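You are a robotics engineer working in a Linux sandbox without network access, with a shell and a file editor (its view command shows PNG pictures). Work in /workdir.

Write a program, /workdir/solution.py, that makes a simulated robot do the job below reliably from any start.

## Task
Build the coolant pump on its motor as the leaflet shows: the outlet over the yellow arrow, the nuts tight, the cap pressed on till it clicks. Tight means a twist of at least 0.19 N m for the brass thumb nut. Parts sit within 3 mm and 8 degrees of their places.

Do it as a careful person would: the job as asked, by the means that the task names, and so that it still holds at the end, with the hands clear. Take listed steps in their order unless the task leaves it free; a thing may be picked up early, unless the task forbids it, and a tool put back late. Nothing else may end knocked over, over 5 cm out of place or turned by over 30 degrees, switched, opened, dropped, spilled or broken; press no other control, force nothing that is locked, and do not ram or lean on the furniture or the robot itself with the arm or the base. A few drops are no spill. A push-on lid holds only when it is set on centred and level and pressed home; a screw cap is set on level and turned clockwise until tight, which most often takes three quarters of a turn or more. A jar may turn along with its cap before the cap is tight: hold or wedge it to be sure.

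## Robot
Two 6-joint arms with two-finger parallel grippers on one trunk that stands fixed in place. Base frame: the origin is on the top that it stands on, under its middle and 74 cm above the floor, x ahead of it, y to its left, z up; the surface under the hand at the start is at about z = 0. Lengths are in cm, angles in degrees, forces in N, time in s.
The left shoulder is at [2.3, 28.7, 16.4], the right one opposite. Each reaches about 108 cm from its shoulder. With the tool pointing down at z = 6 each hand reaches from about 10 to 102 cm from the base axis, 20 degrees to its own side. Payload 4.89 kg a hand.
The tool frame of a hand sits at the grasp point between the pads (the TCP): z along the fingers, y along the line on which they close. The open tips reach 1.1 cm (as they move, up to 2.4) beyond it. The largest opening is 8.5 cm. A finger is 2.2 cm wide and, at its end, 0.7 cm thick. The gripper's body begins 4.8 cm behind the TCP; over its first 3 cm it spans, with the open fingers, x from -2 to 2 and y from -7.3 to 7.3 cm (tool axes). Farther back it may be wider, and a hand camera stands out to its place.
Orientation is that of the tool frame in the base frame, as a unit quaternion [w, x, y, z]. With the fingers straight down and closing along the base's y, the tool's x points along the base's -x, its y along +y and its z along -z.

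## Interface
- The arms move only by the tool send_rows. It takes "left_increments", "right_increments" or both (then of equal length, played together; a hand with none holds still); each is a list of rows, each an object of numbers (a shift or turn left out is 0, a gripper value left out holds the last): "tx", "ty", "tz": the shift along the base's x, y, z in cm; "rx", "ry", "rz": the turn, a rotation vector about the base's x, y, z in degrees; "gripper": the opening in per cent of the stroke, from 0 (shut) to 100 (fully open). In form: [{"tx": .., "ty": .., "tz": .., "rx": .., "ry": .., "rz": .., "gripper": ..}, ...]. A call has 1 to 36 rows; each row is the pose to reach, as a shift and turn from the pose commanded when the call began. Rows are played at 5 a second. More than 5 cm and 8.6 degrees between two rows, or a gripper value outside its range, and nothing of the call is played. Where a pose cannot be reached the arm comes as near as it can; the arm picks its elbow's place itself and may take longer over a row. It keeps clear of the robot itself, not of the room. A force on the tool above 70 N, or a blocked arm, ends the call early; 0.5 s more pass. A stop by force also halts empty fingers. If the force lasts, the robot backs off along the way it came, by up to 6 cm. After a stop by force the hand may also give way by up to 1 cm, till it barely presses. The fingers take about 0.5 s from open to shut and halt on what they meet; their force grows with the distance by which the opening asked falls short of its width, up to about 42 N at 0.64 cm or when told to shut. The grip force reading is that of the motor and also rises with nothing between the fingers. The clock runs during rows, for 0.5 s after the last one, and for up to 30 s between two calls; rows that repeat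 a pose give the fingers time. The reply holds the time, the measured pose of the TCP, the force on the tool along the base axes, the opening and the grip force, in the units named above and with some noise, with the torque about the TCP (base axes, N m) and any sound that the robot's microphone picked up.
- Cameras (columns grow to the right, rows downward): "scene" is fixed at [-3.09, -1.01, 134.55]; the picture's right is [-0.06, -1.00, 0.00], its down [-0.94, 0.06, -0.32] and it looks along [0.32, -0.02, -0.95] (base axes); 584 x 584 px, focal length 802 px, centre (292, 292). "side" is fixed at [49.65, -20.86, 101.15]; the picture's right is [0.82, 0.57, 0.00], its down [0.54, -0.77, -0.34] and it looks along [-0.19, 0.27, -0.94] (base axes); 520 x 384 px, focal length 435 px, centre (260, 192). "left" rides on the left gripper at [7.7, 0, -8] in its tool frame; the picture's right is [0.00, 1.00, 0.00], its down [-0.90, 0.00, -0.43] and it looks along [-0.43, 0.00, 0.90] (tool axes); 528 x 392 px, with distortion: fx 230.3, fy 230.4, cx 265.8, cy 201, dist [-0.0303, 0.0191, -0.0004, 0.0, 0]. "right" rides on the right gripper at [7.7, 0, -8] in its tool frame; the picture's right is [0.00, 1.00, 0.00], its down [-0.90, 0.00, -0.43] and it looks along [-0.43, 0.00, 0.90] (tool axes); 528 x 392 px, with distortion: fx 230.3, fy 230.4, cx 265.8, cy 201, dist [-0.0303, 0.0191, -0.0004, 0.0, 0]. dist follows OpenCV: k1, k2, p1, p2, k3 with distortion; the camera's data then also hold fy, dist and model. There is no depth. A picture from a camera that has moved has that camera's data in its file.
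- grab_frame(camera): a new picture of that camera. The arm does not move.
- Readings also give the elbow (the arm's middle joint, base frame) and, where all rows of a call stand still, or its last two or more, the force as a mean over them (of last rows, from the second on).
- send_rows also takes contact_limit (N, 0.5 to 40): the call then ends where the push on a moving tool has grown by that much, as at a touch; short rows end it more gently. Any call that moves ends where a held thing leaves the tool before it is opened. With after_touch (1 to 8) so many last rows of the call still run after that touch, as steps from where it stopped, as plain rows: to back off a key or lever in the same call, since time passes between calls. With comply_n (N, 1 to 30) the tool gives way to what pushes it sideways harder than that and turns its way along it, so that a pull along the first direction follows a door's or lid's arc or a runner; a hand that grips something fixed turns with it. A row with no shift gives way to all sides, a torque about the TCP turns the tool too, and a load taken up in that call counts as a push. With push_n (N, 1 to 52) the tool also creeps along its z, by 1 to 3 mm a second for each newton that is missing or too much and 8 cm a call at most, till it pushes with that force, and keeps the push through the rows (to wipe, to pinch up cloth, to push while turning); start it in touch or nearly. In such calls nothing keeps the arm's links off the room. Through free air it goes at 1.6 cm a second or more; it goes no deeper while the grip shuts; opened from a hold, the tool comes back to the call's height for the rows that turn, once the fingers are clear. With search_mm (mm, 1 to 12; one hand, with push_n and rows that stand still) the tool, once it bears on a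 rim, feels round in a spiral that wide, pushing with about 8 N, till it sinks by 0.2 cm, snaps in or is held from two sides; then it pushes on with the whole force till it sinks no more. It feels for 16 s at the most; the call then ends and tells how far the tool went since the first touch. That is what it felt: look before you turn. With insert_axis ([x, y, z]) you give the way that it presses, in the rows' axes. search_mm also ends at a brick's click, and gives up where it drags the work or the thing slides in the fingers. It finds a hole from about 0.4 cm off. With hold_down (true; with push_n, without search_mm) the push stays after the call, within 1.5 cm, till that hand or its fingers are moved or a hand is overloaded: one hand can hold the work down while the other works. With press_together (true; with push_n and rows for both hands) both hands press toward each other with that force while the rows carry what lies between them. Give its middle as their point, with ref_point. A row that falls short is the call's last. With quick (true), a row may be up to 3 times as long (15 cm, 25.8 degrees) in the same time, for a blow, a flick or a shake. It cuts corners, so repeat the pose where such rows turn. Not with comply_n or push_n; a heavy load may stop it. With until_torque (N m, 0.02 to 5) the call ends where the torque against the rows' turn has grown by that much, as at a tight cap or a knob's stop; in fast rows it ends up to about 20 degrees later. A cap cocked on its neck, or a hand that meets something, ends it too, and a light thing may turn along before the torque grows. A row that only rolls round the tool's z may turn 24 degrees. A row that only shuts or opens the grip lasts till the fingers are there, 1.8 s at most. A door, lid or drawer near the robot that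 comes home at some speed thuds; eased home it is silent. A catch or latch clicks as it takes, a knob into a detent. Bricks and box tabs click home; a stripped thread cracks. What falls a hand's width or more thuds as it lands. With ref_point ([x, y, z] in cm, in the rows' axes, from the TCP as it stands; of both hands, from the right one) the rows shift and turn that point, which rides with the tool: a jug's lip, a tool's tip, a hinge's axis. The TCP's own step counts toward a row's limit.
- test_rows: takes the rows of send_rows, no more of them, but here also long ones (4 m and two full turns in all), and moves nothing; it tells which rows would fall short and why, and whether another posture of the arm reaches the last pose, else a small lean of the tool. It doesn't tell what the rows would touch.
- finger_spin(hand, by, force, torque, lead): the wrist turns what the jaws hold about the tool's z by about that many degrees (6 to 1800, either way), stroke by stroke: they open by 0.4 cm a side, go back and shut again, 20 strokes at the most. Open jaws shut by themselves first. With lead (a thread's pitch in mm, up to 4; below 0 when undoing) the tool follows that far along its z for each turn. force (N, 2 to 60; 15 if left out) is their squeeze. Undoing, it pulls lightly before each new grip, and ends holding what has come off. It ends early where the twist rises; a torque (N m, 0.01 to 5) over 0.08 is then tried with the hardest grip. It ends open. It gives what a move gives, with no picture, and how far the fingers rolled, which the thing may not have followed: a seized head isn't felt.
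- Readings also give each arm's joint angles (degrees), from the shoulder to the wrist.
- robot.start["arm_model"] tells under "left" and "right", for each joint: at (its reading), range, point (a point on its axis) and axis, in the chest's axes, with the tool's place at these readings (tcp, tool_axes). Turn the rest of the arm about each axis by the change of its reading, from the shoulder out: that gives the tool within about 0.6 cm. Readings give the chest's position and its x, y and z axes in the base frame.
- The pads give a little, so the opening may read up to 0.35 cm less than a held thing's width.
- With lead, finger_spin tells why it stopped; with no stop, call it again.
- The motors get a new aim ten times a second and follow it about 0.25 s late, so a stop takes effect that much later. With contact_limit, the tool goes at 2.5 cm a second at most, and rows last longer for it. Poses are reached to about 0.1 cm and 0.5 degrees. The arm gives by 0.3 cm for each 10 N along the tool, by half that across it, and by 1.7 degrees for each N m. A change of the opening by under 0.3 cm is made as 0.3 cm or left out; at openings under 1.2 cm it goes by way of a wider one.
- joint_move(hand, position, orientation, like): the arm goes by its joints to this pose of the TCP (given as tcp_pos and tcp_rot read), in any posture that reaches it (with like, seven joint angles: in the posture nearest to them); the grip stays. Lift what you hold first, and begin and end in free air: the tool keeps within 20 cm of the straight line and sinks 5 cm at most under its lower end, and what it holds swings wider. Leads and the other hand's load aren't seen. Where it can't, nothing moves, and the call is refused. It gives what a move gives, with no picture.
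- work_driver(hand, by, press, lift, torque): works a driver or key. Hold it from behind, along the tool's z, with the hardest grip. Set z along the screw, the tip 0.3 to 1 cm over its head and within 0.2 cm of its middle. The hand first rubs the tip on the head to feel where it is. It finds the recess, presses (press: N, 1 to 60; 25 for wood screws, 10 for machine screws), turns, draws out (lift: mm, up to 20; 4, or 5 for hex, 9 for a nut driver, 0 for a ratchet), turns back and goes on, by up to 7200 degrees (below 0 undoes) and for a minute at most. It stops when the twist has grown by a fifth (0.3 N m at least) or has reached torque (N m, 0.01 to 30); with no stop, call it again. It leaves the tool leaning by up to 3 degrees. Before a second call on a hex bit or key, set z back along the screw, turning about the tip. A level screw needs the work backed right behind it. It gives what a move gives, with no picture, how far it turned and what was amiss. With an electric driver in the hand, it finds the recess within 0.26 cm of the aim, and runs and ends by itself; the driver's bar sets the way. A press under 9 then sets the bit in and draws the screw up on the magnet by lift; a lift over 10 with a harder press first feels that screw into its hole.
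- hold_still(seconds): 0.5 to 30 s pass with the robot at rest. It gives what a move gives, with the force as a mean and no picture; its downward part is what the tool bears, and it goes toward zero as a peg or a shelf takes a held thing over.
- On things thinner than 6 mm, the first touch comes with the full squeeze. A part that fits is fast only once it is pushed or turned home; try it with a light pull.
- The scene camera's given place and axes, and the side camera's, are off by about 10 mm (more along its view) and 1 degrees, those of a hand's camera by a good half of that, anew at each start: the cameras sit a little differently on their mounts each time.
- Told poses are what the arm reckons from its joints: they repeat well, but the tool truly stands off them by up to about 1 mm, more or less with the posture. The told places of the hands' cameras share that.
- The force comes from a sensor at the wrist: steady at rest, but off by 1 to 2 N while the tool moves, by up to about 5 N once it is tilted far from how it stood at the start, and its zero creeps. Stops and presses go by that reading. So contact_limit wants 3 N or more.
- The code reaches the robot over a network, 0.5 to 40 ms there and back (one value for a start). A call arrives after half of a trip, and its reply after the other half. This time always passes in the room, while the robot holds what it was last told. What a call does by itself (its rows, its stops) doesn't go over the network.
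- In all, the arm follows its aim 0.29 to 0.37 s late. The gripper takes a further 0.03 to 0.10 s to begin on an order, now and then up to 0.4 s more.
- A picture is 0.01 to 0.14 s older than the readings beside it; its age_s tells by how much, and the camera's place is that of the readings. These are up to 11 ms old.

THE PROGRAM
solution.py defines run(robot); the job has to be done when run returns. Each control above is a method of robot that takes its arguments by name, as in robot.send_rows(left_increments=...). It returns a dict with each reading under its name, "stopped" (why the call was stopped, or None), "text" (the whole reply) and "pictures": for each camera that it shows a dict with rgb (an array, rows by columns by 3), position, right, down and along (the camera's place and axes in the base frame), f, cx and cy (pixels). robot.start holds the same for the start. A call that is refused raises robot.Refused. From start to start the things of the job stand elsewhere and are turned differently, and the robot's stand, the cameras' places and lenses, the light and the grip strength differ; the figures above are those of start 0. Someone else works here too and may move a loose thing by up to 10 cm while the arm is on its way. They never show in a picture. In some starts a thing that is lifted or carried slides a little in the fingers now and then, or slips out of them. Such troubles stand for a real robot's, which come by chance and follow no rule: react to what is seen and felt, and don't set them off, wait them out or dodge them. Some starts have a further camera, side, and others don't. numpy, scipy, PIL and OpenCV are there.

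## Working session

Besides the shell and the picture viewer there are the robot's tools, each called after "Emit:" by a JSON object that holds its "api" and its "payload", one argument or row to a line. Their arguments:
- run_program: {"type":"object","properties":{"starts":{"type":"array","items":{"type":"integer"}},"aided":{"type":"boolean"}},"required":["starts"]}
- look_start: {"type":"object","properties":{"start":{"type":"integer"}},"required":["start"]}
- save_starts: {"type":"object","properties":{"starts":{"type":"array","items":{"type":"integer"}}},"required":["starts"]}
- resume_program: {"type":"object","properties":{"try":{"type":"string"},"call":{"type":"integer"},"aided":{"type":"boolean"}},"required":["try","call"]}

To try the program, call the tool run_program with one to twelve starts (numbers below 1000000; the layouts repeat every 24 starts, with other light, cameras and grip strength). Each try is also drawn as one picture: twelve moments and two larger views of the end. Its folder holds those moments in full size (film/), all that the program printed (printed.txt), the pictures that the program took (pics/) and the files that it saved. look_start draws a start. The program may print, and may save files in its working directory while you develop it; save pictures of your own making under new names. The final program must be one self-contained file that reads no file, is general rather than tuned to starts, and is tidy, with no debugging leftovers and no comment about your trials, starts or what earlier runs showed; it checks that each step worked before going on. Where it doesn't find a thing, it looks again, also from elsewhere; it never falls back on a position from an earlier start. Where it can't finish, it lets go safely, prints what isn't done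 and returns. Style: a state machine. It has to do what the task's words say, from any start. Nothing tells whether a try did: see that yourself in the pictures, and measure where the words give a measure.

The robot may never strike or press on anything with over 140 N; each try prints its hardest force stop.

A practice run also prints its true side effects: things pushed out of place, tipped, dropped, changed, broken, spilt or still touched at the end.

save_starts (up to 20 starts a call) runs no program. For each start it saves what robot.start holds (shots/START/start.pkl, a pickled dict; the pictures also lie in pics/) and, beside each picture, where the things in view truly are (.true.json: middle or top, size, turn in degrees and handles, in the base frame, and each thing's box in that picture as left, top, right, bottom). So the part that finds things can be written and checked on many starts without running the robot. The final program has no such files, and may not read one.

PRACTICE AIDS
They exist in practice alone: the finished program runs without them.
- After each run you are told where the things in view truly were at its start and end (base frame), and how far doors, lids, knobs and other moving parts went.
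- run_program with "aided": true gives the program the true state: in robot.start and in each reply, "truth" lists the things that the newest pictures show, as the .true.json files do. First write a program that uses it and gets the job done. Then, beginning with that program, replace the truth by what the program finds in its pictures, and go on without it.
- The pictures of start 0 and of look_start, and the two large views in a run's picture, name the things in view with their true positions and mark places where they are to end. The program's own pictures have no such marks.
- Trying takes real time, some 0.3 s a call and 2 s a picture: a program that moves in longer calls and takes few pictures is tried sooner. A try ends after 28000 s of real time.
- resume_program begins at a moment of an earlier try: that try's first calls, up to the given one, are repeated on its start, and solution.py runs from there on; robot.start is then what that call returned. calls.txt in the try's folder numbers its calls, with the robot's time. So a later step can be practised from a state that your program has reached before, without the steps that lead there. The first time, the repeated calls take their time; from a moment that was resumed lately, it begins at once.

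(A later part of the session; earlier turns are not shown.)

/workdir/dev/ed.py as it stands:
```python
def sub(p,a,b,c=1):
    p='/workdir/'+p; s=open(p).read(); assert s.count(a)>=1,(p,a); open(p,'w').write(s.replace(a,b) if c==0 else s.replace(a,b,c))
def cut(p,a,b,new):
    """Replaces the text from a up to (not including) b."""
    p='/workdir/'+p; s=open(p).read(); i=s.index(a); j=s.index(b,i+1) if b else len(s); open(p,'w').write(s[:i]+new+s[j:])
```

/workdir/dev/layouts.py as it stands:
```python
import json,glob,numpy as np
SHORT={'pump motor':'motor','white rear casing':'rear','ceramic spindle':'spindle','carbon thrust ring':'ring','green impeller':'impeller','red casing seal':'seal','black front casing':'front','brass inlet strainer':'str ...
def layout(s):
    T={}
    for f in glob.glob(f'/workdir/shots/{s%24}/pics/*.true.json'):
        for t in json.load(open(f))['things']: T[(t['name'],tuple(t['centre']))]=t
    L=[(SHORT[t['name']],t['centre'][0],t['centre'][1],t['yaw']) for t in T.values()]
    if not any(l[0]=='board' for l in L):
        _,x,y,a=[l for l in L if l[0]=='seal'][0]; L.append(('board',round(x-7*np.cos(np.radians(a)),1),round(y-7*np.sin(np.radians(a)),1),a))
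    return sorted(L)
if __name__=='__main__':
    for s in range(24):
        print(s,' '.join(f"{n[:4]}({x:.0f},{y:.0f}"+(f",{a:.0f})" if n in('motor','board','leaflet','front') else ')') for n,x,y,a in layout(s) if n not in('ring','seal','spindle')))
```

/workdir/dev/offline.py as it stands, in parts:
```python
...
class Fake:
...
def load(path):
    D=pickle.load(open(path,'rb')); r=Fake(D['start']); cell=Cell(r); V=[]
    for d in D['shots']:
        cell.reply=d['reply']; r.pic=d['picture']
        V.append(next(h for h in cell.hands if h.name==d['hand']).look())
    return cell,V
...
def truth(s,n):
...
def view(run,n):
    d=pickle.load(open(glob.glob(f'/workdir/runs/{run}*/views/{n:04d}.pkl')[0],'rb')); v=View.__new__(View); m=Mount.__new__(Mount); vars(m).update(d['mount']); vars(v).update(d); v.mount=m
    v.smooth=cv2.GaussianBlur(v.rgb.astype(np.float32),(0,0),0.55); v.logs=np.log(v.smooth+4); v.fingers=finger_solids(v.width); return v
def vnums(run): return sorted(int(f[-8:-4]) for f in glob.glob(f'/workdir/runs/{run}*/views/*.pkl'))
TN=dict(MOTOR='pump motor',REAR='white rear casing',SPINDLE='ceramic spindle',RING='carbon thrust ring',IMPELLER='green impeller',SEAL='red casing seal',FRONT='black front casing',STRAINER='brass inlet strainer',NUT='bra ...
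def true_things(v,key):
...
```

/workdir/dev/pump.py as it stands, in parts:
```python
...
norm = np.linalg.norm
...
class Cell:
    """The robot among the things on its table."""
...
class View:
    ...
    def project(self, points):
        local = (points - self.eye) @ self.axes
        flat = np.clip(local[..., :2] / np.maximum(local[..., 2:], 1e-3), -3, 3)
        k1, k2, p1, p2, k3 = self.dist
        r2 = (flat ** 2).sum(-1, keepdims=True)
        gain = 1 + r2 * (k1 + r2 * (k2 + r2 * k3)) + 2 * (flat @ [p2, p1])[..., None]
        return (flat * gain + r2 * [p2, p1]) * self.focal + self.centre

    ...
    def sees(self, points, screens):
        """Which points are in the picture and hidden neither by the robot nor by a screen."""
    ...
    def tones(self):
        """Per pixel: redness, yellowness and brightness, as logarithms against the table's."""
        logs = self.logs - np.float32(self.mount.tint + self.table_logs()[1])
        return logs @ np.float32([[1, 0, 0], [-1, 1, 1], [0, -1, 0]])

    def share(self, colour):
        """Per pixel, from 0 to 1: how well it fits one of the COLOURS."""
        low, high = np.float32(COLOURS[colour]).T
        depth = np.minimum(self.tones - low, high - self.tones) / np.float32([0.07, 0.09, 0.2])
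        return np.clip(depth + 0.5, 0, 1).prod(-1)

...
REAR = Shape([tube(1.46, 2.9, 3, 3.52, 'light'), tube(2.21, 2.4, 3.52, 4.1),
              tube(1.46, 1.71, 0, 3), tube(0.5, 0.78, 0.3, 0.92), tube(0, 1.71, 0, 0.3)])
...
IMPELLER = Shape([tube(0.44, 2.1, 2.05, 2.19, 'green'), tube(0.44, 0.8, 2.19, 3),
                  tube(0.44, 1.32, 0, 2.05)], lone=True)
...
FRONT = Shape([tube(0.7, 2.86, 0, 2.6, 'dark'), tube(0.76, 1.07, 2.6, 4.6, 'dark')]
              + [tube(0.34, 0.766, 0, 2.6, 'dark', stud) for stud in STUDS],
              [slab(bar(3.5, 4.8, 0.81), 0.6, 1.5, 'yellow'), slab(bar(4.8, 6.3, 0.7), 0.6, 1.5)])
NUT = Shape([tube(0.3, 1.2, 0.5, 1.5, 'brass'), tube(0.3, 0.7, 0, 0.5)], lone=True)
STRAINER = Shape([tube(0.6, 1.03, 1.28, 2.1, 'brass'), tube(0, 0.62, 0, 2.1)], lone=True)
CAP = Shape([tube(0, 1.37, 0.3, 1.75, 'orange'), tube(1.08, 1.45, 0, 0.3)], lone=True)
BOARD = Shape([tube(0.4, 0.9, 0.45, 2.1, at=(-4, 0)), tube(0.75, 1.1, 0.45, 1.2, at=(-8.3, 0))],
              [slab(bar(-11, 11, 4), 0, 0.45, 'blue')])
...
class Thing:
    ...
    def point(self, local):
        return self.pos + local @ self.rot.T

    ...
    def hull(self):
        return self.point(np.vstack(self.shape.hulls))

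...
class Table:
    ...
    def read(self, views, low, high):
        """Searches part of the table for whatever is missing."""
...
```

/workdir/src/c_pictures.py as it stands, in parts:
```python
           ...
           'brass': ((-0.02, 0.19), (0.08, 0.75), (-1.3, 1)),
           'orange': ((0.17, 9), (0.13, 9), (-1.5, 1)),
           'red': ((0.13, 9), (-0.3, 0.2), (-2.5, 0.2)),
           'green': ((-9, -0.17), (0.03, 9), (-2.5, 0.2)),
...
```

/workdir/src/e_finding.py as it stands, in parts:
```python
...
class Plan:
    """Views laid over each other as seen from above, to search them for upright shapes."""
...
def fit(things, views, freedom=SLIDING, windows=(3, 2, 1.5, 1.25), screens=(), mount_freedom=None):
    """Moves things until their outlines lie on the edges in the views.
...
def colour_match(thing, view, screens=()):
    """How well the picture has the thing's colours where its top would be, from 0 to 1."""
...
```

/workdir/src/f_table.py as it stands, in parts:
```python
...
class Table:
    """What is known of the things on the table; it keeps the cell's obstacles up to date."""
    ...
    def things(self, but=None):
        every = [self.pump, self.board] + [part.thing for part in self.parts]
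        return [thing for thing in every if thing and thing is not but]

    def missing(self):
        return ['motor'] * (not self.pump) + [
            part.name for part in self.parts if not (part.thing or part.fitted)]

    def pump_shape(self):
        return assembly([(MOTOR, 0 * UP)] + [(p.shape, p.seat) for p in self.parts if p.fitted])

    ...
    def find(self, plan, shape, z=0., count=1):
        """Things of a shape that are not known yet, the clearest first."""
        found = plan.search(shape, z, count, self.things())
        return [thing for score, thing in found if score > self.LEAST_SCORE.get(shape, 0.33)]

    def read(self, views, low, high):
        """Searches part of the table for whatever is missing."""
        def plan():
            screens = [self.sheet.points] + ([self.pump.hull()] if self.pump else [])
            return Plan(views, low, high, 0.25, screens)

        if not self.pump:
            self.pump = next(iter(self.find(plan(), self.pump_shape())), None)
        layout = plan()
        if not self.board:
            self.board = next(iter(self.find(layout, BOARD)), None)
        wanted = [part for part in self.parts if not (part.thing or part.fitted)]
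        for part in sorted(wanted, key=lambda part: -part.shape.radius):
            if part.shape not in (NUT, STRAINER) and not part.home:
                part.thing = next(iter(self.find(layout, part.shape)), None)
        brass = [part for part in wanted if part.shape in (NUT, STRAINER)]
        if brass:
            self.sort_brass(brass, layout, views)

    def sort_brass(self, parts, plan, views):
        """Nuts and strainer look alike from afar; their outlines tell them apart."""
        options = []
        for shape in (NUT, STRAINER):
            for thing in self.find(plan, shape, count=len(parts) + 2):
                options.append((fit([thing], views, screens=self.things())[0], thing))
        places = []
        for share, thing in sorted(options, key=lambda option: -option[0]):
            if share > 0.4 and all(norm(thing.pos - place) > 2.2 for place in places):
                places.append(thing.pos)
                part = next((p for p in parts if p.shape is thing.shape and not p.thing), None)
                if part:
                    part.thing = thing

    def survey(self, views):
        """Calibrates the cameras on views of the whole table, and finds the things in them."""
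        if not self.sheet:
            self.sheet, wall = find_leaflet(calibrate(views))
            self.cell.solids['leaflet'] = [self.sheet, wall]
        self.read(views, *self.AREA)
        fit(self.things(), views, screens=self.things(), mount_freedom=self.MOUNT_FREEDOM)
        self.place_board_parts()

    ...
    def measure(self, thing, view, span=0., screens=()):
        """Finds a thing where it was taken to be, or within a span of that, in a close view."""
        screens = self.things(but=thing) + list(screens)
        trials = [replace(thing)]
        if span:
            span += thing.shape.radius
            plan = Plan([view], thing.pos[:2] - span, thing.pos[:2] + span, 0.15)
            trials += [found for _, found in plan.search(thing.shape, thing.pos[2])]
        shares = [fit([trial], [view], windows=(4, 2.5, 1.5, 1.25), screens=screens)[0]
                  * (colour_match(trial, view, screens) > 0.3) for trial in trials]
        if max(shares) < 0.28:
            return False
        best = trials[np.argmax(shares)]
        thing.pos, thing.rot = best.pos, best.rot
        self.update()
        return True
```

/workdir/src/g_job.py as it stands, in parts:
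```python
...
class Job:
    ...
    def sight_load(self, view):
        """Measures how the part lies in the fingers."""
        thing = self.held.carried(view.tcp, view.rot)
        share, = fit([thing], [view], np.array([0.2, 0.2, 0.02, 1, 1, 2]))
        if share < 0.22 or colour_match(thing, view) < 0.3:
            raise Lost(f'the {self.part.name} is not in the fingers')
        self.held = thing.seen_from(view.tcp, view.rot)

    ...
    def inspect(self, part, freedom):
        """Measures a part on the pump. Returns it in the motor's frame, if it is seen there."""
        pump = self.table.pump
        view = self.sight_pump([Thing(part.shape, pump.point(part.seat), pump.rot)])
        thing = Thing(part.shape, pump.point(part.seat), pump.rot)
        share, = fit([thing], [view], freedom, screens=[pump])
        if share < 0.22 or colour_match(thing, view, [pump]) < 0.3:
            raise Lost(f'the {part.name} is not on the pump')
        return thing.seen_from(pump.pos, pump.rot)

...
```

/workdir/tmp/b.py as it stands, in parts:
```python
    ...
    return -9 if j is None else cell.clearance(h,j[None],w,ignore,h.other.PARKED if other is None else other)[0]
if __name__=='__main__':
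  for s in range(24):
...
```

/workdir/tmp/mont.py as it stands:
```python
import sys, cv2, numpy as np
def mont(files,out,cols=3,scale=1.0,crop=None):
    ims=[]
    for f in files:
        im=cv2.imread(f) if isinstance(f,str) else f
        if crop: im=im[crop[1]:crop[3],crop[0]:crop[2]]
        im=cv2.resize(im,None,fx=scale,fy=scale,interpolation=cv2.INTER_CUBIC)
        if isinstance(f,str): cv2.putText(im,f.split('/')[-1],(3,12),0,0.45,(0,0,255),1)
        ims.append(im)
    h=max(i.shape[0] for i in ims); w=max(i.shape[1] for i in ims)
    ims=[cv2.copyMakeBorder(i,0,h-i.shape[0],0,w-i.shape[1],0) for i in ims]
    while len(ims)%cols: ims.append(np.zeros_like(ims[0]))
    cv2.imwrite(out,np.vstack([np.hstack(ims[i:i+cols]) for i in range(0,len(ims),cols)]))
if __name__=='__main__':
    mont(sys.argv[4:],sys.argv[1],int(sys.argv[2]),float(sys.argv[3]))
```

Emit:
{"api": "run_program", "payload": {
  "starts": [0,1,18,21],
  "aided": true
}}

```text
start 0: the program ran to its end; ended at 115 s after 98 calls; force stops 0; side effects: pump spindle is still touched; picture: runs/025_start0/film.png
truly, at the start (base frame, cm): pump motor middle [44.3, -22.5, 8.9], turned -116.0 degrees; white rear casing middle [36.2, -8.8, 2.1], turned -138.0 degrees; ceramic spindle middle [30.8, 26.5, 3.4], turned -68.0 degrees; carbon thrust ring middle [30.6, 21.6, 1.7], turned -68.0 degrees; carbon thrust ring middle [34.5, 23.2, 1.7], turned -68.0 degrees; green impeller middle [27.5, -1.5, 1.5], turned 87.0 degrees; red casing seal middle [34.9, 16.3, 1.6], turned -68.0 degrees; black front casing middle [20.2, -16.2, 2.3], turned -163.0 degrees; brass inlet strainer middle [23.0, 5.8, 1.1], turned -51.0 degrees; brass thumb nut middle [44.5, -6.0, 0.8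], turned -74.0 degrees; brass thumb nut middle [31.7, -21.7, 0.8], turned 28.0 degrees; brass thumb nut middle [21.8, -29.4, 0.8], turned -66.0 degrees; orange inlet cap middle [44.9, 0.2, 0.9], turned -149.0 degrees; pump leaflet middle [67.5, 0.9, 13.3], turned -97.0 degrees; pump parts board middle [32.3, 22.8, 1.1], turned -68.0 degrees
truly, at the end (base frame, cm): pump motor middle [44.3, -22.5, 8.9], turned -116.0 degrees; white rear casing middle [43.5, -22.9, 11.6], turned 166.0 degrees; ceramic spindle middle [30.8, 26.5, 8.4], turned -68.0 degrees; carbon thrust ring middle [30.6, 21.6, 1.7], turned -68.0 degrees; carbon thrust ring middle [34.5, 23.2, 1.7], turned -68.0 degrees; green impeller middle [27.5, -1.5, 1.5], turned 87.0 degrees; red casing seal middle [34.9, 16.3, 1.6], turned -68.0 degrees; black front casing middle [20.2, -16.2, 2.3], turned -163.0 degrees; brass inlet strainer middle [23.0, 5.8, 1.1], turned -51.0 degrees; brass thumb nut middle [44.5, -6.0, 0.8], turned -74.0 degrees; brass thumb nut middle [31.7, -21.7, 0.8], turned 28.0 degrees; brass thumb nut middle [21.8, -29.4, 0.8], turned -66.0 degrees; orange inlet cap middle [44.9, 0.2, 0.9], turned -149.0 degrees; pump parts board middle [32.3, 22.8, 1.1], turned -68.0 degrees; pump leaflet middle [67.5, 0.9, 13.3], turned -97.0 degrees
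pump.Lost: the spindle is not in the fingers

start 1: the program ran to its end; ended at 38 s after 44 calls; force stops 0; side effects: none; picture: runs/025_start1/film.png
truly, at the start (base frame, cm): pump motor middle [23.5, 12.5, 8.9], turned -93.0 degrees; white rear casing middle [22.5, 31.5, 2.1], turned 32.0 degrees; ceramic spindle middle [40.9, 38.3, 3.4], turned -87.0 degrees; carbon thrust ring middle [39.1, 33.7, 1.7], turned -87.0 degrees; carbon thrust ring middle [43.3, 33.9, 1.7], turned -87.0 degrees; green impeller middle [20.4, 45.6, 1.5], turned 177.0 degrees; red casing seal middle [41.4, 27.3, 1.6], turned -87.0 degrees; black front casing middle [23.2, -17.9, 2.3], turned 113.0 degrees; brass inlet strainer middle [51.4, 22.5, 1.1], turned 172.0 degrees; brass thumb nut middle [31.7, 20.2, 0.8], turned 177.0 degrees; brass thumb nut middle [40.8, -20.6, 0.8], turned -53.0 degrees; brass thumb nut middle [24.2, 1.1, 0.8], turned 121.0 degrees; orange inlet cap middle [39.7, 2.0, 0.9], turned 56.0 degrees; pump leaflet middle [69.6, 7.0, 13.3], turned -94.0 degrees; pump parts board middle [41.1, 34.3, 1.1], turned -87.0 degrees
truly, at the end (base frame, cm): pump motor middle [23.5, 12.5, 8.9], turned -93.0 degrees; white rear casing middle [22.5, 31.5, 2.1], turned 32.0 degrees; ceramic spindle middle [40.9, 38.3, 3.4], turned -87.0 degrees; carbon thrust ring middle [39.1, 33.7, 1.7], turned -87.0 degrees; carbon thrust ring middle [43.3, 33.9, 1.7], turned -87.0 degrees; green impeller middle [20.4, 45.6, 1.5], turned 177.0 degrees; red casing seal middle [41.4, 27.3, 1.6], turned -87.0 degrees; black front casing middle [23.2, -17.9, 2.3], turned 113.0 degrees; brass inlet strainer middle [51.4, 22.5, 1.1], turned 172.0 degrees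; brass thumb nut middle [31.7, 20.2, 0.8], turned 177.0 degrees; brass thumb nut middle [40.8, -20.6, 0.8], turned -53.0 degrees; brass thumb nut middle [24.2, 1.1, 0.8], turned 121.0 degrees; orange inlet cap middle [39.7, 2.0, 0.9], turned 56.0 degrees
pump.Setback: not found: thumb nut 3

start 18: the program ran to its end; ended at 127 s after 120 calls; force stops 0; side effects: pump spindle is still touched; picture: runs/025_start18/film.png
truly, at the start (base frame, cm): pump motor middle [26.6, -7.6, 8.9], turned -132.0 degrees; white rear casing middle [19.2, 13.6, 2.1], turned -162.0 degrees; ceramic spindle middle [5.7, 8.5, 3.4], turned -44.0 degrees; carbon thrust ring middle [7.5, 4.0, 1.7], turned -44.0 degrees; carbon thrust ring middle [10.5, 7.0, 1.7], turned -44.0 degrees; green impeller middle [-2.6, -10.1, 1.5], turned -177.0 degrees; red casing seal middle [13.6, 0.9, 1.6], turned -44.0 degrees; black front casing middle [7.6, -20.1, 2.3], turned 139.0 degrees; brass inlet strainer middle [12.0, -12.4, 1.1], turned -165.0 degrees; brass thumb nut middle [32.2, -19.2, 0.8], turned 21.0 degrees; brass thumb nut middle [53.1, -37.3, 0.8], turned 22.0 degrees; brass thumb nut middle [48.4, -30.5, 0.8], turned -56.0 degrees; orange inlet cap middle [36.5, -35.0, 0.9], turned -125.0 degrees; pump leaflet middle [49.4, 0.7, 13.3], turned -47.0 degrees
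truly, at the end (base frame, cm): pump motor middle [26.6, -7.6, 8.9], turned -132.0 degrees; white rear casing middle [25.8, -7.7, 11.6], turned -146.0 degrees; ceramic spindle middle [5.7, 8.6, 8.4], turned -44.0 degrees; carbon thrust ring middle [7.5, 4.0, 1.7], turned -44.0 degrees; carbon thrust ring middle [10.5, 7.0, 1.7], turned -44.0 degrees; green impeller middle [-2.6, -10.1, 1.5], turned -177.0 degrees; red casing seal middle [13.6, 0.9, 1.6], turned -44.0 degrees; black front casing middle [7.6, -20.1, 2.3], turned 139.0 degrees; brass inlet strainer middle [12.0, -12.4, 1.1], turned -165.0 degrees; brass thumb nut middle [32.2, -19.2, 0.8], turned 21.0 degrees; brass thumb nut middle [53.1, -37.3, 0.8], turned 22.0 degrees; brass thumb nut middle [48.4, -30.5, 0.8], turned -56.0 degrees; orange inlet cap middle [36.5, -35.0, 0.9], turned -125.0 degrees; pump parts board middle [8.6, 5.7, 1.1], turned -44.0 degrees; pump leaflet middle [49.4, 0.7, 13.3], turned -47.0 degrees
pump.Lost: the spindle is not in the fingers

start 21: the program ran to its end; ended at 112 s after 94 calls; force stops 0; side effects: none; picture: runs/025_start21/film.png
truly, at the start (base frame, cm): pump motor middle [20.4, -32.5, 8.9], turned -131.0 degrees; white rear casing middle [41.8, -9.8, 2.1], turned -138.0 degrees; ceramic spindle middle [41.8, 23.7, 3.4], turned -90.0 degrees; carbon thrust ring middle [39.8, 19.2, 1.7], turned -90.0 degrees; carbon thrust ring middle [44.0, 19.2, 1.7], turned -90.0 degrees; green impeller middle [18.2, 24.0, 1.5], turned 155.0 degrees; red casing seal middle [41.8, 12.7, 1.6], turned -90.0 degrees; black front casing middle [15.4, 1.9, 2.3], turned 90.0 degrees; brass inlet strainer middle [26.9, 28.1, 1.1], turned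 -52.0 degrees; brass thumb nut middle [33.2, 5.8, 0.8], turned -84.0 degrees; brass thumb nut middle [35.7, -27.1, 0.8], turned 132.0 degrees; brass thumb nut middle [34.5, -9.3, 0.8], turned 103.0 degrees; orange inlet cap middle [27.7, -4.9, 0.9], turned -82.0 degrees; pump leaflet middle [67.7, 0.0, 13.3], turned -96.0 degrees; pump parts board middle [41.8, 19.7, 1.1], turned -90.0 degrees
truly, at the end (base frame, cm): pump motor middle [20.4, -32.5, 8.9], turned -131.0 degrees; white rear casing middle [19.5, -32.6, 11.6], turned -117.0 degrees; ceramic spindle middle [41.8, 23.7, 3.4], turned -90.0 degrees; carbon thrust ring middle [39.8, 19.2, 1.7], turned -90.0 degrees; carbon thrust ring middle [44.0, 19.2, 1.7], turned -90.0 degrees; green impeller middle [18.2, 24.0, 1.5], turned 155.0 degrees; red casing seal middle [41.8, 12.7, 1.6], turned -90.0 degrees; black front casing middle [15.4, 1.9, 2.3], turned 90.0 degrees; brass inlet strainer middle [26.9, 28.1, 1.1], turned -52.0 degrees; brass thumb nut middle [33.2, 5.8, 0.8], turned -84.0 degrees; brass thumb nut middle [35.7, -27.1, 0.8], turned 132.0 degrees; brass thumb nut middle [34.5, -9.3, 0.8], turned 103.0 degrees; orange inlet cap middle [27.7, -4.9, 0.9], turned -82.0 degrees; pump parts board middle [41.8, 19.7, 1.1], turned -90.0 degrees; pump leaflet middle [67.7, 0.0, 13.3], turned -96.0 degrees
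pump.Lost: the spindle is not between the fingers
```

```bash
cd /workdir; for s in 0 18 21; do grep -E 'SPINDLE' runs/025_start$s/log.txt | cut -c1-110; done; grep -E 'NUT|STRAINER' runs/025_start1/log.txt | cut -c1-130 | head -14
cat > tmp/stats.py <<'EOF'
exec(open('/workdir/dev/offline.py').read())
import collections
S=collections.defaultdict(list)
for run in sorted(glob.glob('/workdir/runs/'+sys.argv[1])):
    run=run.split('/')[-1]
    for n in vnums(run+'/..')[10:] if 0 else vnums(run+'/')[10:] if 0 else sorted(int(f[-8:-4]) for f in glob.glob(f'/workdir/runs/{run}/views/*.pkl'))[10:]:
        v=view(run,n); A={k:true_things(v,k) for k in TN}; every=sum(A.values(),[])
        for k,T in A.items():
            for t in T:
                if norm(t.pos-v.eye)>32 or norm((t.pos-v.tcp)[:2])>7: continue
                pts,cols=zip(*(s[:2] for s in t.shape.swatches if s[2]>0)); pts=t.point(np.array(pts)); seen=v.sees(pts,every)
                for c in set(cols):
                    m=seen&(np.array(cols)==c)
                    if m.sum()>=2:
                        px=v.project(pts[m]).round().astype(int); S[k,c].append(np.r_[v.share(c)[px[:,1],px[:,0]].mean(),np.median(v.tones[px[:,1],px[:,0]],0)])
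for k,a in sorted(S.items()):
    a=np.array(a); print(k,len(a),'share',np.percentile(a[:,0],[0,10,50]).round(2),*[np.percentile(a[:,i],[0,50,100]).round(2) for i in(1,2,3)])
EOF
python3 tmp/stats.py '02[45]_*'
```

```text
  92  108.3   fit SPINDLE 1v q 0.99 [30.79 26.49 0.60] moved [0.06 -0.09 0.00] yaw -68.25 tilt 0.00 true 30.80
  92  108.3   colour SPINDLE 1.00
  95  111.9   fit SPINDLE 1v q 0.66 [30.79 26.50 0.60] moved [-0.00 0.02 0.00] yaw -68.25 tilt 0.00 true 30.80
  95  111.9   colour SPINDLE 0.44
  98  114.6   fit SPINDLE 1v q 0.87 [30.72 26.53 5.54] moved [-0.03 0.07 -0.00] yaw 141.81 tilt 0.77 true 30.8
  98  114.6   colour SPINDLE 0.00
 114  120.9   fit SPINDLE 1v q 0.94 [5.75 8.59 0.60] moved [0.03 0.09 0.00] yaw -43.93 tilt 0.00 true 5.70 8.5
 114  120.9   colour SPINDLE 0.94
 117  124.4   fit SPINDLE 1v q 0.75 [5.77 8.61 0.60] moved [0.02 0.02 0.00] yaw -43.93 tilt 0.00 true 5.70 8.5
 117  124.4   colour SPINDLE 0.70
 120  126.9   fit SPINDLE 1v q 0.81 [5.73 8.53 5.56] moved [0.03 -0.09 -0.00] yaw -89.37 tilt 0.99 true 5.70 8
 120  126.9   colour SPINDLE 0.00
  91  108.3   fit SPINDLE 1v q 0.95 [41.77 23.67 0.60] moved [-0.05 -0.02 0.00] yaw -89.99 tilt 0.00 true 41.8
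  91  108.3   colour SPINDLE 0.75
  94  111.9   fit SPINDLE 1v q 0.83 [41.77 23.65 0.60] moved [-0.01 -0.02 0.00] yaw -89.99 tilt 0.00 true 41.8
  94  111.9   colour SPINDLE 0.28
  44   37.8   search NUT 0.70@24.2,1.0 0.68@51.0,22.2 0.64@40.2,-20.0 0.61@31.5,19.8 0.18@57.8,-54.0 0.17@-6.8,-37.5
  44   37.8   fit NUT 10v q 0.64 [24.25 1.10 0.00] moved [-0.00 0.10 0.00] yaw 0.00 tilt 0.00 true 24.20 1.10 z[0.0, 1.5] yaw 121 
  44   37.8   fit NUT 10v q 0.32 [50.87 22.26 0.00] moved [-0.13 0.01 0.00] yaw 0.00 tilt 0.00 true 31.70 20.20 z[0.0, 1.5] yaw 17
  44   37.8   fit NUT 10v q 0.50 [40.54 -20.13 0.00] moved [0.29 -0.13 0.00] yaw 0.00 tilt 0.00 true 40.80 -20.60 z[0.0, 1.5] yaw 
  44   37.8   fit NUT 10v q 0.38 [31.49 19.87 0.00] moved [-0.01 0.12 0.00] yaw 0.00 tilt 0.00 true 31.70 20.20 z[0.0, 1.5] yaw 17
  44   37.8   search STRAINER 0.73@50.8,22.0 0.64@24.2,1.0 0.59@40.2,-19.8 0.58@31.2,19.5 0.19@-6.2,-36.8 0.19@-6.0,-24.0
  44   37.8   fit STRAINER 10v q 0.47 [50.87 22.10 0.00] moved [0.12 0.10 0.00] yaw 0.00 tilt 0.00 true 51.40 22.50 z[0.0, 2.1] ya
  44   37.8   fit STRAINER 10v q 0.26 [24.34 0.93 0.00] moved [0.09 -0.07 0.00] yaw 0.00 tilt 0.00 true 51.40 22.50 z[0.0, 2.1] ya
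  44   37.8   fit STRAINER 10v q 0.30 [40.29 -19.75 0.00] moved [0.04 -0.00 0.00] yaw 0.00 tilt 0.00 true 51.40 22.50 z[0.0, 2.1] 
  44   37.8   fit STRAINER 10v q 0.34 [31.11 19.48 0.00] moved [-0.14 -0.02 0.00] yaw 0.00 tilt 0.00 true 51.40 22.50 z[0.0, 2.1] 
  44   37.8   fit NUT 10v q 0.73 [24.22 1.08 0.00] moved [-0.03 -0.02 0.00] yaw 0.00 tilt 0.00 true 24.20 1.10 z[0.0, 1.5] yaw 121
  44   37.8   fit NUT 10v q 0.78 [40.84 -20.53 0.00] moved [0.30 -0.40 0.00] yaw 0.00 tilt 0.00 true 40.80 -20.60 z[0.0, 1.5] yaw 
  44   37.8   fit STRAINER 10v q 0.64 [51.36 22.55 0.00] moved [0.49 0.45 0.00] yaw 0.00 tilt 0.00 true 51.40 22.50 z[0.0, 2.1] ya
('BOARD', 'blue') 35 share [0.91 0.92 0.94] [-0.14 -0.11 -0.09] [-0.19 -0.16 -0.12] [-0.86 -0.66 -0.44]
('FRONT', 'dark') 2 share [1. 1. 1.] [-0.02 -0.01 -0.01] [-0.03 -0.03 -0.02] [-0.97 -0.89 -0.82]
('FRONT', 'yellow') 2 share [0.66 0.69 0.83] [0.08 0.09 0.09] [1.04 1.04 1.05] [-0.4  -0.28 -0.17]
('IMPELLER', 'green') 29 share [0.7  0.82 1.  ] [-0.87 -0.66 -0.25] [0.25 0.39 0.54] [-1.47 -0.8  -0.59]
('MOTOR', 'light') 35 share [0.92 0.99 1.  ] [-0.02 -0.01 -0.01] [-0.04 -0.03 -0.02] [-0.19 -0.02  0.09]
('MOTOR', 'yellow') 30 share [0.   0.96 1.  ] [0.02 0.07 0.11] [0.13 1.   1.14] [-0.22 -0.1   0.02]
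('REAR', 'light') 85 share [0.   0.83 0.99] [-0.01  0.    0.47] [-0.    0.02  0.13] [-0.84 -0.12  0.01]
('RING', 'dark') 81 share [0.67 1.   1.  ] [-0.04 -0.01  0.07] [-0.06 -0.02  0.09] [-2.15 -1.06 -0.77]
('SEAL', 'red') 26 share [0.27 0.48 0.72] [0.51 0.67 0.73] [0.11 0.17 0.22] [-1.1  -0.92 -0.71]
('SPINDLE', 'light') 45 share [0.   0.   0.92] [-0.01  0.01  0.11] [0.01 0.04 0.15] [-1.53 -0.02  0.09]
```

```bash
cd /workdir; python3 - <<'EOF'
exec(open('/workdir/dev/ed.py').read())
sub('src/c_pictures.py',"'red': ((0.13, 9), (-0.3, 0.2), (-2.5, 0.2))","'red': ((0.2, 9), (-0.3, 0.36), (-2.5, 0.2))")
sub('src/c_pictures.py',"'orange': ((0.17, 9), (0.13, 9), (-1.5, 1))","'orange': ((0.25, 9), (0.3, 9), (-2, 1))")
p='src/f_table.py'
cut(p,'    def read(self','    def sort_brass','''    def read(self, views, low, high, mount_freedom=None):
        """Searches part of the table for whatever is missing."""
        def plan():
            screens = [self.sheet.points] + ([self.pump.hull()] if self.pump else [])
            return Plan(views, low, high, 0.25, screens)

        known = self.things()
        if not self.pump:
            self.pump = next(iter(self.find(plan(), self.pump_shape())), None)
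        layout = plan()
        if not self.board:
            self.board = next(iter(self.find(layout, BOARD)), None)
        wanted = [part for part in self.parts if not (part.thing or part.fitted)]
        for part in sorted(wanted, key=lambda part: -part.shape.radius):
            if part.shape not in (NUT, STRAINER) and not part.home:
                part.thing = next(iter(self.find(layout, part.shape)), None)
        found = [thing for thing in self.things() if thing not in known]
        if found:
            fit(found, views, screens=self.things(), mount_freedom=mount_freedom)
        brass = [part for part in wanted if part.shape in (NUT, STRAINER)]
        if brass:
            self.sort_brass(brass, plan(), views)

''')
sub(p,'''        self.read(views, *self.AREA)
        fit(self.things(), views, screens=self.things(), mount_freedom=self.MOUNT_FREEDOM)
''','''        self.read(views, *self.AREA, self.MOUNT_FREEDOM)
''')
sub(p,"if share > 0.4 and all(","if share > 0.35 and all(")
cut(p,"        shares = [fit([trial]","        best = trials",'''        shares = [confirm(trial, view, screens, windows=(4, 2.5, 1.5, 1.25)) for trial in trials]
        if not any(shares):
            return False
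''')
open('/workdir/src/e_finding.py','a').write('''

def confirm(thing, view, screens=(), **options):
    """Fits a thing to a view. Returns the share of its outline found, or 0 if it is not there."""
    share, = fit([thing], [view], screens=screens, **options)
    return share * (share > 0.6 or share > 0.25 and colour_match(thing, view, screens) > 0.3)
''')
p='src/g_job.py'
sub(p,"        if share < 0.22 or colour_match(thing, view) < 0.3:","        if share < 0.22:")
sub(p,'''        share, = fit([thing], [view], freedom, screens=[pump])
        if share < 0.22 or colour_match(thing, view, [pump]) < 0.3:
''','''        if not confirm(thing, view, [pump], freedom=freedom):
''')
EOF
sh dev/build.sh
cat > tmp/resurvey.py <<'EOF'
exec(open('/workdir/dev/offline.py').read())
def resurvey(run):
    s=int(run.split('start')[1]); V=[view(run,n) for n in vnums(run)[:10]]
    for k,v in enumerate(V): v.mount=V[0 if k<5 else 5].mount
    cell=Cell(Fake(pickle.load(open(f'/workdir/shots/{s%24}/start.pkl','rb')))); return s,cell,V
def report(s,table):
    o=[]; key={REAR:'rear',IMPELLER:'impeller',FRONT:'front',NUT:'nut',STRAINER:'strainer',CAP:'cap'}
    for n,t in [('motor',table.pump),('board',table.board)]+[(key[p.shape],p.thing) for p in table.parts if p.shape in key]:
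        o.append(n[:3]+(' %.2f'%min(norm(p-t.pos) for p,a in truth(s,n)) if t else ' MISSING'))
    print(s,*o,flush=True)
if __name__=='__main__':
  for a in sys.argv[1:]:
    if a.startswith('023'): s=int(a.split('start')[1]); cell,V=load(f'/workdir/runs/{a}/survey.pkl')
    else: s,cell,V=resurvey(a)
    table=Table(cell); table.survey(V); report(s,table)
EOF
sed -i "s#glob.glob(f'/workdir/runs/{run}\*/views/{n:04d}.pkl')\[0\]#f'/workdir/runs/{run}/views/{n:04d}.pkl'#; s#runs/{run}\*/views/\*.pkl#runs/{run}/views/*.pkl#" dev/offline.py
(python3 tmp/resurvey.py 025_start1 025_start18 023_start8 023_start14 023_start17 > tmp/o1.txt 2>&1 & python3 tmp/resurvey.py 025_start0 025_start21 023_start4 023_start20 023_start23 > tmp/o2.txt 2>&1; wait); cat tmp/o1.txt tmp/o2.txt
```

```text
1 mot 0.08 boa 0.14 rea 0.08 imp 0.16 fro 0.10 nut 0.07 nut 0.03 nut 0.05 str 0.07 cap 0.08
18 mot 0.03 boa 0.15 rea 0.12 imp 0.23 fro 0.03 nut 0.21 nut 0.19 nut 0.13 str 0.23 cap 0.15
8 mot 0.06 boa 0.10 rea 0.15 imp 0.01 fro 0.06 nut 0.08 nut 0.12 nut 0.11 str 0.11 cap 0.04
14 mot 0.12 boa 0.05 rea 0.01 imp 0.05 fro 0.09 nut 0.06 nut 0.04 nut 0.06 str 0.02 cap 0.02
17 mot 0.04 boa 0.10 rea 0.10 imp 0.07 fro 0.10 nut 0.06 nut 0.08 nut 0.05 str 0.04 cap 0.03
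0 mot 0.04 boa 0.04 rea 0.10 imp 0.00 fro 0.03 nut 0.03 nut 0.16 nut 0.07 str 0.12 cap 0.11
21 mot 0.11 boa 0.02 rea 0.02 imp 0.08 fro 0.16 nut 0.05 nut 0.06 nut 0.09 str 0.03 cap 0.12
4 mot 0.16 boa 0.02 rea 0.06 imp 0.06 fro 0.10 nut 0.07 nut 0.07 nut 0.04 str 0.02 cap 0.07
20 mot 0.06 boa 0.08 rea 0.05 imp 0.05 fro 0.12 nut 0.07 nut 0.09 nut 0.08 str 0.03 cap 0.06
23 mot 0.09 boa 0.11 rea 0.18 imp 0.10 fro 0.10 nut 0.05 nut 0.10 nut 0.16 str 0.10 cap 0.21
```

Emit:
{"api": "run_program", "payload": {
  "starts": [0,18,21],
  "aided": true
}}

```text
start 0: the program ran to its end; ended at 876 s after 656 calls; force stops 0; side effects: none; picture: runs/026_start0/film.png
truly, at the start (base frame, cm): pump motor middle [44.3, -22.5, 8.9], turned -116.0 degrees; white rear casing middle [36.2, -8.8, 2.1], turned -138.0 degrees; ceramic spindle middle [30.8, 26.5, 3.4], turned -68.0 degrees; carbon thrust ring middle [30.6, 21.6, 1.7], turned -68.0 degrees; carbon thrust ring middle [34.5, 23.2, 1.7], turned -68.0 degrees; green impeller middle [27.5, -1.5, 1.5], turned 87.0 degrees; red casing seal middle [34.9, 16.3, 1.6], turned -68.0 degrees; black front casing middle [20.2, -16.2, 2.3], turned -163.0 degrees; brass inlet strainer middle [23.0, 5.8, 1.1], turned -51.0 degrees; brass thumb nut middle [44.5, -6.0, 0.8], turned -74.0 degrees; brass thumb nut middle [31.7, -21.7, 0.8], turned 28.0 degrees; brass thumb nut middle [21.8, -29.4, 0.8], turned -66.0 degrees; orange inlet cap middle [44.9, 0.2, 0.9], turned -149.0 degrees; pump leaflet middle [67.5, 0.9, 13.3], turned -97.0 degrees; pump parts board middle [32.3, 22.8, 1.1], turned -68.0 degrees
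truly, at the end (base frame, cm): pump motor middle [44.5, -22.7, 8.9], turned -121.0 degrees; white rear casing middle [43.7, -22.9, 11.5], turned 160.0 degrees; ceramic spindle middle [43.6, -22.8, 12.7], turned -126.0 degrees; carbon thrust ring middle [43.6, -22.8, 14.4], turned -143.0 degrees; carbon thrust ring middle [43.6, -22.8, 10.9], turned -150.0 degrees; green impeller middle [43.6, -22.8, 12.7], turned 37.0 degrees; red casing seal middle [43.7, -22.8, 13.3], turned -78.0 degrees; black front casing middle [44.4, -24.1, 15.8], turned -122.0 degrees; brass inlet strainer middle [43.8, -23.0, 17.7], turned -110.0 degrees; brass thumb nut middle [47.6, -25.3, 16.8], turned -170.0 degrees; brass thumb nut middle [39.8, -25.1, 16.8], turned 25.0 degrees; brass thumb nut middle [43.8, -18.4, 16.8], turned -159.0 degrees; orange inlet cap middle [44.9, 0.2, 0.9], turned -149.0 degrees; pump leaflet middle [67.5, 0.9, 13.3], turned -97.0 degrees; pump parts board middle [32.3, 22.8, 1.1], turned -68.0 degrees
pump.Lost: the cap is not between the fingers

start 18: the program ran to its end; ended at 781 s after 599 calls; force stops 0; side effects: pump nut2 is still touched; picture: runs/026_start18/film.png
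truly, at the start (base frame, cm): pump motor middle [26.6, -7.6, 8.9], turned -132.0 degrees; white rear casing middle [19.2, 13.6, 2.1], turned -162.0 degrees; ceramic spindle middle [5.7, 8.5, 3.4], turned -44.0 degrees; carbon thrust ring middle [7.5, 4.0, 1.7], turned -44.0 degrees; carbon thrust ring middle [10.5, 7.0, 1.7], turned -44.0 degrees; green impeller middle [-2.6, -10.1, 1.5], turned -177.0 degrees; red casing seal middle [13.6, 0.9, 1.6], turned -44.0 degrees; black front casing middle [7.6, -20.1, 2.3], turned 139.0 degrees; brass inlet strainer middle [12.0, -12.4, 1.1], turned -165.0 degrees; brass thumb nut middle [32.2, -19.2, 0.8], turned 21.0 degrees; brass thumb nut middle [53.1, -37.3, 0.8], turned 22.0 degrees; brass thumb nut middle [48.4, -30.5, 0.8], turned -56.0 degrees; orange inlet cap middle [36.5, -35.0, 0.9], turned -125.0 degrees; pump leaflet middle [49.4, 0.7, 13.3], turned -47.0 degrees
truly, at the end (base frame, cm): pump motor middle [26.1, -7.6, 8.9], turned -128.0 degrees; white rear casing middle [25.2, -7.7, 11.6], turned -140.0 degrees; carbon thrust ring middle [25.2, -7.7, 10.9], turned -23.0 degrees; green impeller middle [25.2, -7.7, 12.7], turned 82.0 degrees; red casing seal middle [25.3, -7.7, 13.3], turned -52.0 degrees; black front casing middle [25.8, -8.9, 15.8], turned -128.0 degrees; brass inlet strainer middle [12.0, -12.4, 1.1], turned -165.0 degrees; brass thumb nut middle [25.9, -3.3, 16.8], turned 23.0 degrees; brass thumb nut middle [21.1, -9.4, 16.9], turned -171.0 degrees; brass thumb nut middle [28.8, -10.5, 16.8], turned -102.0 degrees; orange inlet cap middle [36.5, -35.0, 0.9], turned -125.0 degrees; pump leaflet middle [49.4, 0.7, 13.3], turned -47.0 degrees; pump parts board middle [8.6, 5.7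, 1.1], turned -44.0 degrees
pump.Setback: thumb nut 2 does not get tight

start 21: the program ran to its end; ended at 585 s after 398 calls; force stops 0; side effects: none; picture: runs/026_start21/film.png
truly, at the start (base frame, cm): pump motor middle [20.4, -32.5, 8.9], turned -131.0 degrees; white rear casing middle [41.8, -9.8, 2.1], turned -138.0 degrees; ceramic spindle middle [41.8, 23.7, 3.4], turned -90.0 degrees; carbon thrust ring middle [39.8, 19.2, 1.7], turned -90.0 degrees; carbon thrust ring middle [44.0, 19.2, 1.7], turned -90.0 degrees; green impeller middle [18.2, 24.0, 1.5], turned 155.0 degrees; red casing seal middle [41.8, 12.7, 1.6], turned -90.0 degrees; black front casing middle [15.4, 1.9, 2.3], turned 90.0 degrees; brass inlet strainer middle [26.9, 28.1, 1.1], turned -52.0 degrees; brass thumb nut middle [33.2, 5.8, 0.8], turned -84.0 degrees; brass thumb nut middle [35.7, -27.1, 0.8], turned 132.0 degrees; brass thumb nut middle [34.5, -9.3, 0.8], turned 103.0 degrees; orange inlet cap middle [27.7, -4.9, 0.9], turned -82.0 degrees; pump leaflet middle [67.7, 0.0, 13.3], turned -96.0 degrees; pump parts board middle [41.8, 19.7, 1.1], turned -90.0 degrees
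truly, at the end (base frame, cm): pump motor middle [20.4, -32.6, 8.9], turned -130.0 degrees; white rear casing middle [19.7, -32.7, 11.6], turned -117.0 degrees; ceramic spindle middle [19.7, -32.7, 12.7], turned 160.0 degrees; carbon thrust ring middle [19.8, -32.7, 14.5], turned -105.0 degrees; carbon thrust ring middle [19.7, -32.6, 11.0], turned -153.0 degrees; green impeller middle [19.8, -32.7, 12.7], turned 97.0 degrees; red casing seal middle [19.7, -32.7, 13.3], turned -134.0 degrees; black front casing middle [20.1, -34.0, 15.8], turned -131.0 degrees; brass inlet strainer middle [26.9, 28.1, 1.1], turned -52.0 degrees; brass thumb nut middle [20.4, -28.3, 16.9], turned 89.0 degrees; brass thumb nut middle [23.0, -35.6, 16.8], turned 77.0 degrees; brass thumb nut middle [15.4, -34.2, 16.9], turned -94.0 degrees; orange inlet cap middle [27.7, -4.9, 0.9], turned -82.0 degrees
Refused: row 1 steps farther than a row can; nothing moved
```

```bash
cd /workdir; grep -E 'STATE (pick|run_down|tighten)|note (seal|hold)' runs/026_start0/log.txt | cut -c1-100; sed -n '/STATE run_down/,/STATE tighten/p' runs/026_start0/log.txt | grep -E 'until|set_w' | cut -c1-190 | sed "s/{'until_torque': 0.09}//"; sed -n '/STATE tighten/,/STATE choose/p' runs/026_start0/log.txt | grep -E 'note' | awk '{printf "%s/%s ", $5,$6} END{print ""}'; tail -22 runs/026_start0/log.txt | head -8 | cut -c1-180
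```

```text
  44   37.0 STATE pick rear casing right real 65
  87  103.3 STATE pick spindle right real 128
 111  133.2 STATE pick lower thrust ring right real 167
 136  161.8 STATE pick impeller right real 202
 160  189.2 STATE pick upper thrust ring right real 241
 185  217.4 STATE pick seal right real 274
 209  243.3   note seal [0.01 -0.01 13.05] 0.85
 209  243.3 STATE pick front casing right real 314
 235  272.3 STATE pick thumb nut 1 right real 351
 261  298.1 STATE pick thumb nut 2 right real 384
 301  341.7 STATE pick thumb nut 3 left real 434
 323  366.0 STATE run_down strainer left real 469
 415  598.9 STATE tighten strainer left real 1099
 415  598.9   note hold thumb nut 1 1.30 thumb nut 3
 511  704.6   note hold thumb nut 3 1.30 thumb nut 2
 549  752.5   note hold thumb nut 2 0.23 inlet
 620  837.3 STATE pick strainer right real 2655
 650  868.1 STATE pick cap right real 2724
 329  377.8    > l 16 {'tz': -0.09, 'rz': -330.0}  [47.61 -24.84 19.11] F [0.20 0.00 0.40] Tz 0.05 w 2.38 
 331  387.2    > l 16 {'tz': -0.09, 'rz': -330.0}  [47.58 -24.82 19.07] F [-0.20 -0.10 0.10] Tz 0.03 w 2.41 
 333  395.7    > l 16 {'tz': -0.09, 'rz': -330.0}  [47.60 -24.83 19.08] F [0.00 0.10 -0.10] Tz 0.04 w 2.44 
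 335  405.4    > l 16 {'tz': -0.09, 'rz': -330.0}  [47.62 -24.85 19.07] F [0.10 0.10 0.00] Tz 0.03 w 2.48 
 337  413.9    > l 16 {'tz': -0.09, 'rz': -330.0}  [47.61 -24.84 19.06] F [0.50 0.10 -0.10] Tz 0.04 w 2.48 
 339  423.6    > l 16 {'tz': -0.09, 'rz': -330.0}  [47.65 -24.84 19.08] F [0.10 0.40 0.20] Tz 0.04 w 2.48 
 350  440.1    > l 16 {'tz': -0.09, 'rz': -330.0}  [43.32 -18.34 19.06] F [0.50 0.10 0.80] Tz 0.04 w 2.48 
 352  449.4    > l 16 {'tz': -0.09, 'rz': -330.0}  [43.37 -18.36 19.06] F [-0.20 -0.40 0.10] Tz 0.03 w 2.44 
 354  458.8    > l 16 {'tz': -0.09, 'rz': -330.0}  [43.36 -18.34 19.07] F [0.60 -0.30 0.30] Tz 0.03 w 2.41 
 356  466.9    > l 16 {'tz': -0.09, 'rz': -330.0}  [43.33 -18.32 19.07] F [0.60 -0.40 0.50] Tz 0.03 w 2.41 
 358  476.6    > l 16 {'tz': -0.09, 'rz': -330.0}  [43.34 -18.31 19.05] F [0.40 0.00 -0.20] Tz 0.05 w 2.44 
 360  485.0    > l 16 {'tz': -0.09, 'rz': -330.0}  [43.33 -18.31 19.01] F [0.30 0.50 0.40] Tz 0.03 w 2.48 
 372  506.5    > l 16 {'tz': -0.09, 'rz': -330.0}  [39.84 -25.33 19.12] F [3.40 3.00 2.40] Tz 0.05 w 2.44 
 374  515.4    > l 16 {'tz': -0.09, 'rz': -330.0}  [39.81 -25.31 19.09] F [2.90 2.90 -0.30] Tz 0.02 w 2.48 
 376  524.8    > l 16 {'tz': -0.09, 'rz': -330.0}  [39.82 -25.35 19.07] F [3.30 -0.90 0.00] Tz 0.06 w 2.48 
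 378  532.9    > l 16 {'tz': -0.09, 'rz': -330.0}  [39.80 -25.30 19.10] F [3.40 -0.10 0.10] Tz 0.03 w 2.48 
 380  541.8    > l 16 {'tz': -0.09, 'rz': -330.0}  [39.79 -25.31 19.09] F [0.50 0.10 0.50] Tz 0.04 w 2.41 
 382  550.4    > l 16 {'tz': -0.09, 'rz': -330.0}  [39.78 -25.32 19.11] F [0.40 0.50 2.40] Tz 0.04 w 2.41 
 394  572.4    > l 16 {'tz': -0.09, 'rz': -330.0}  [47.66 -24.77 19.18] F [-0.60 0.70 -0.40] Tz -0.11 w 2.41 stopped in row 12 (left hand): the torque grew by the amoun
 404  585.8    > l 16 {'tz': -0.09, 'rz': -330.0}  [43.35 -18.33 19.16] F [0.60 -0.30 0.60] Tz -0.04 w 2.48 stopped in row 6 (left hand): the torque grew by the amount 
 413  596.9    > l 16 {'tz': -0.09, 'rz': -330.0}  [39.84 -25.25 19.13] F [0.30 -0.30 0.10] Tz -0.07 w 2.41 stopped in row 8 (left hand): the torque grew by the amount 
thumb/nut 15.00/0.02 30.00/0.16 37.80/0.19 43.80/0.20 45.00/0.20 15.00/0.17 22.20/0.13 31.80/0.00 45.00/0.17 15.00/0.22 19.20/0.16 27.00/0.09 39.00/-0.12 45.00/0.17 15.00/0.21 19.80/0.22 24.00/0.12 34.20/0.03 45.00/0.04 15.00/0.18 21.60/0.20 27.00/0.12 37.20/-0.03 45.00/-0.09 15.00/0.19 21.00/0.26 24.00/0.27 thumb/nut 15.00/0.08 27.60/0.03 42.60/0.12 45.00/0.08 15.00/0.14 24.00/0.28 thumb/nut 15.00/0.02 30.00/-0.01 45.00/-0.02 15.00/-0.02 30.00/0.01 45.00/-0.01 15.00/0.02 30.00/0.04 45.00/0.05 15.00/0.02 30.00/0.00 45.00/0.00 15.00/0.02 30.00/0.07 43.20/0.38 
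 653  871.8   fit CAP 1v q 0.56 [44.93 0.10 0.00] moved [0.06 -0.04 0.00] yaw 0.00 tilt 0.00 true 44.90 0.20 z[0.0, 1.8] yaw -149 tilt 0
 653  871.8   colour CAP 1.00
 654  872.7    > r 1 {'tx': -0.01, 'ty': 0.03}  [44.98 0.10 10.49] F [-0.20 -0.30 0.00] Tz 0.00 w 4.16 
 655  876.4    > r 15 {'tz': -7.22} {'contact_limit': 8} [45.01 0.14 3.29] F [0.20 0.50 0.50] Tz 0.01 w 4.16 
 656  876.4   look right
 656  876.4   fit CAP 1v q 0.55 [44.88 0.13 0.00] moved [-0.05 0.03 0.00] yaw 0.00 tilt 0.00 true 44.90 0.20 z[0.0, 1.8] yaw -149 tilt 0
 656  876.4   colour CAP 0.08
 656  876.4 SETBACK Lost the cap is not between the fingers
```

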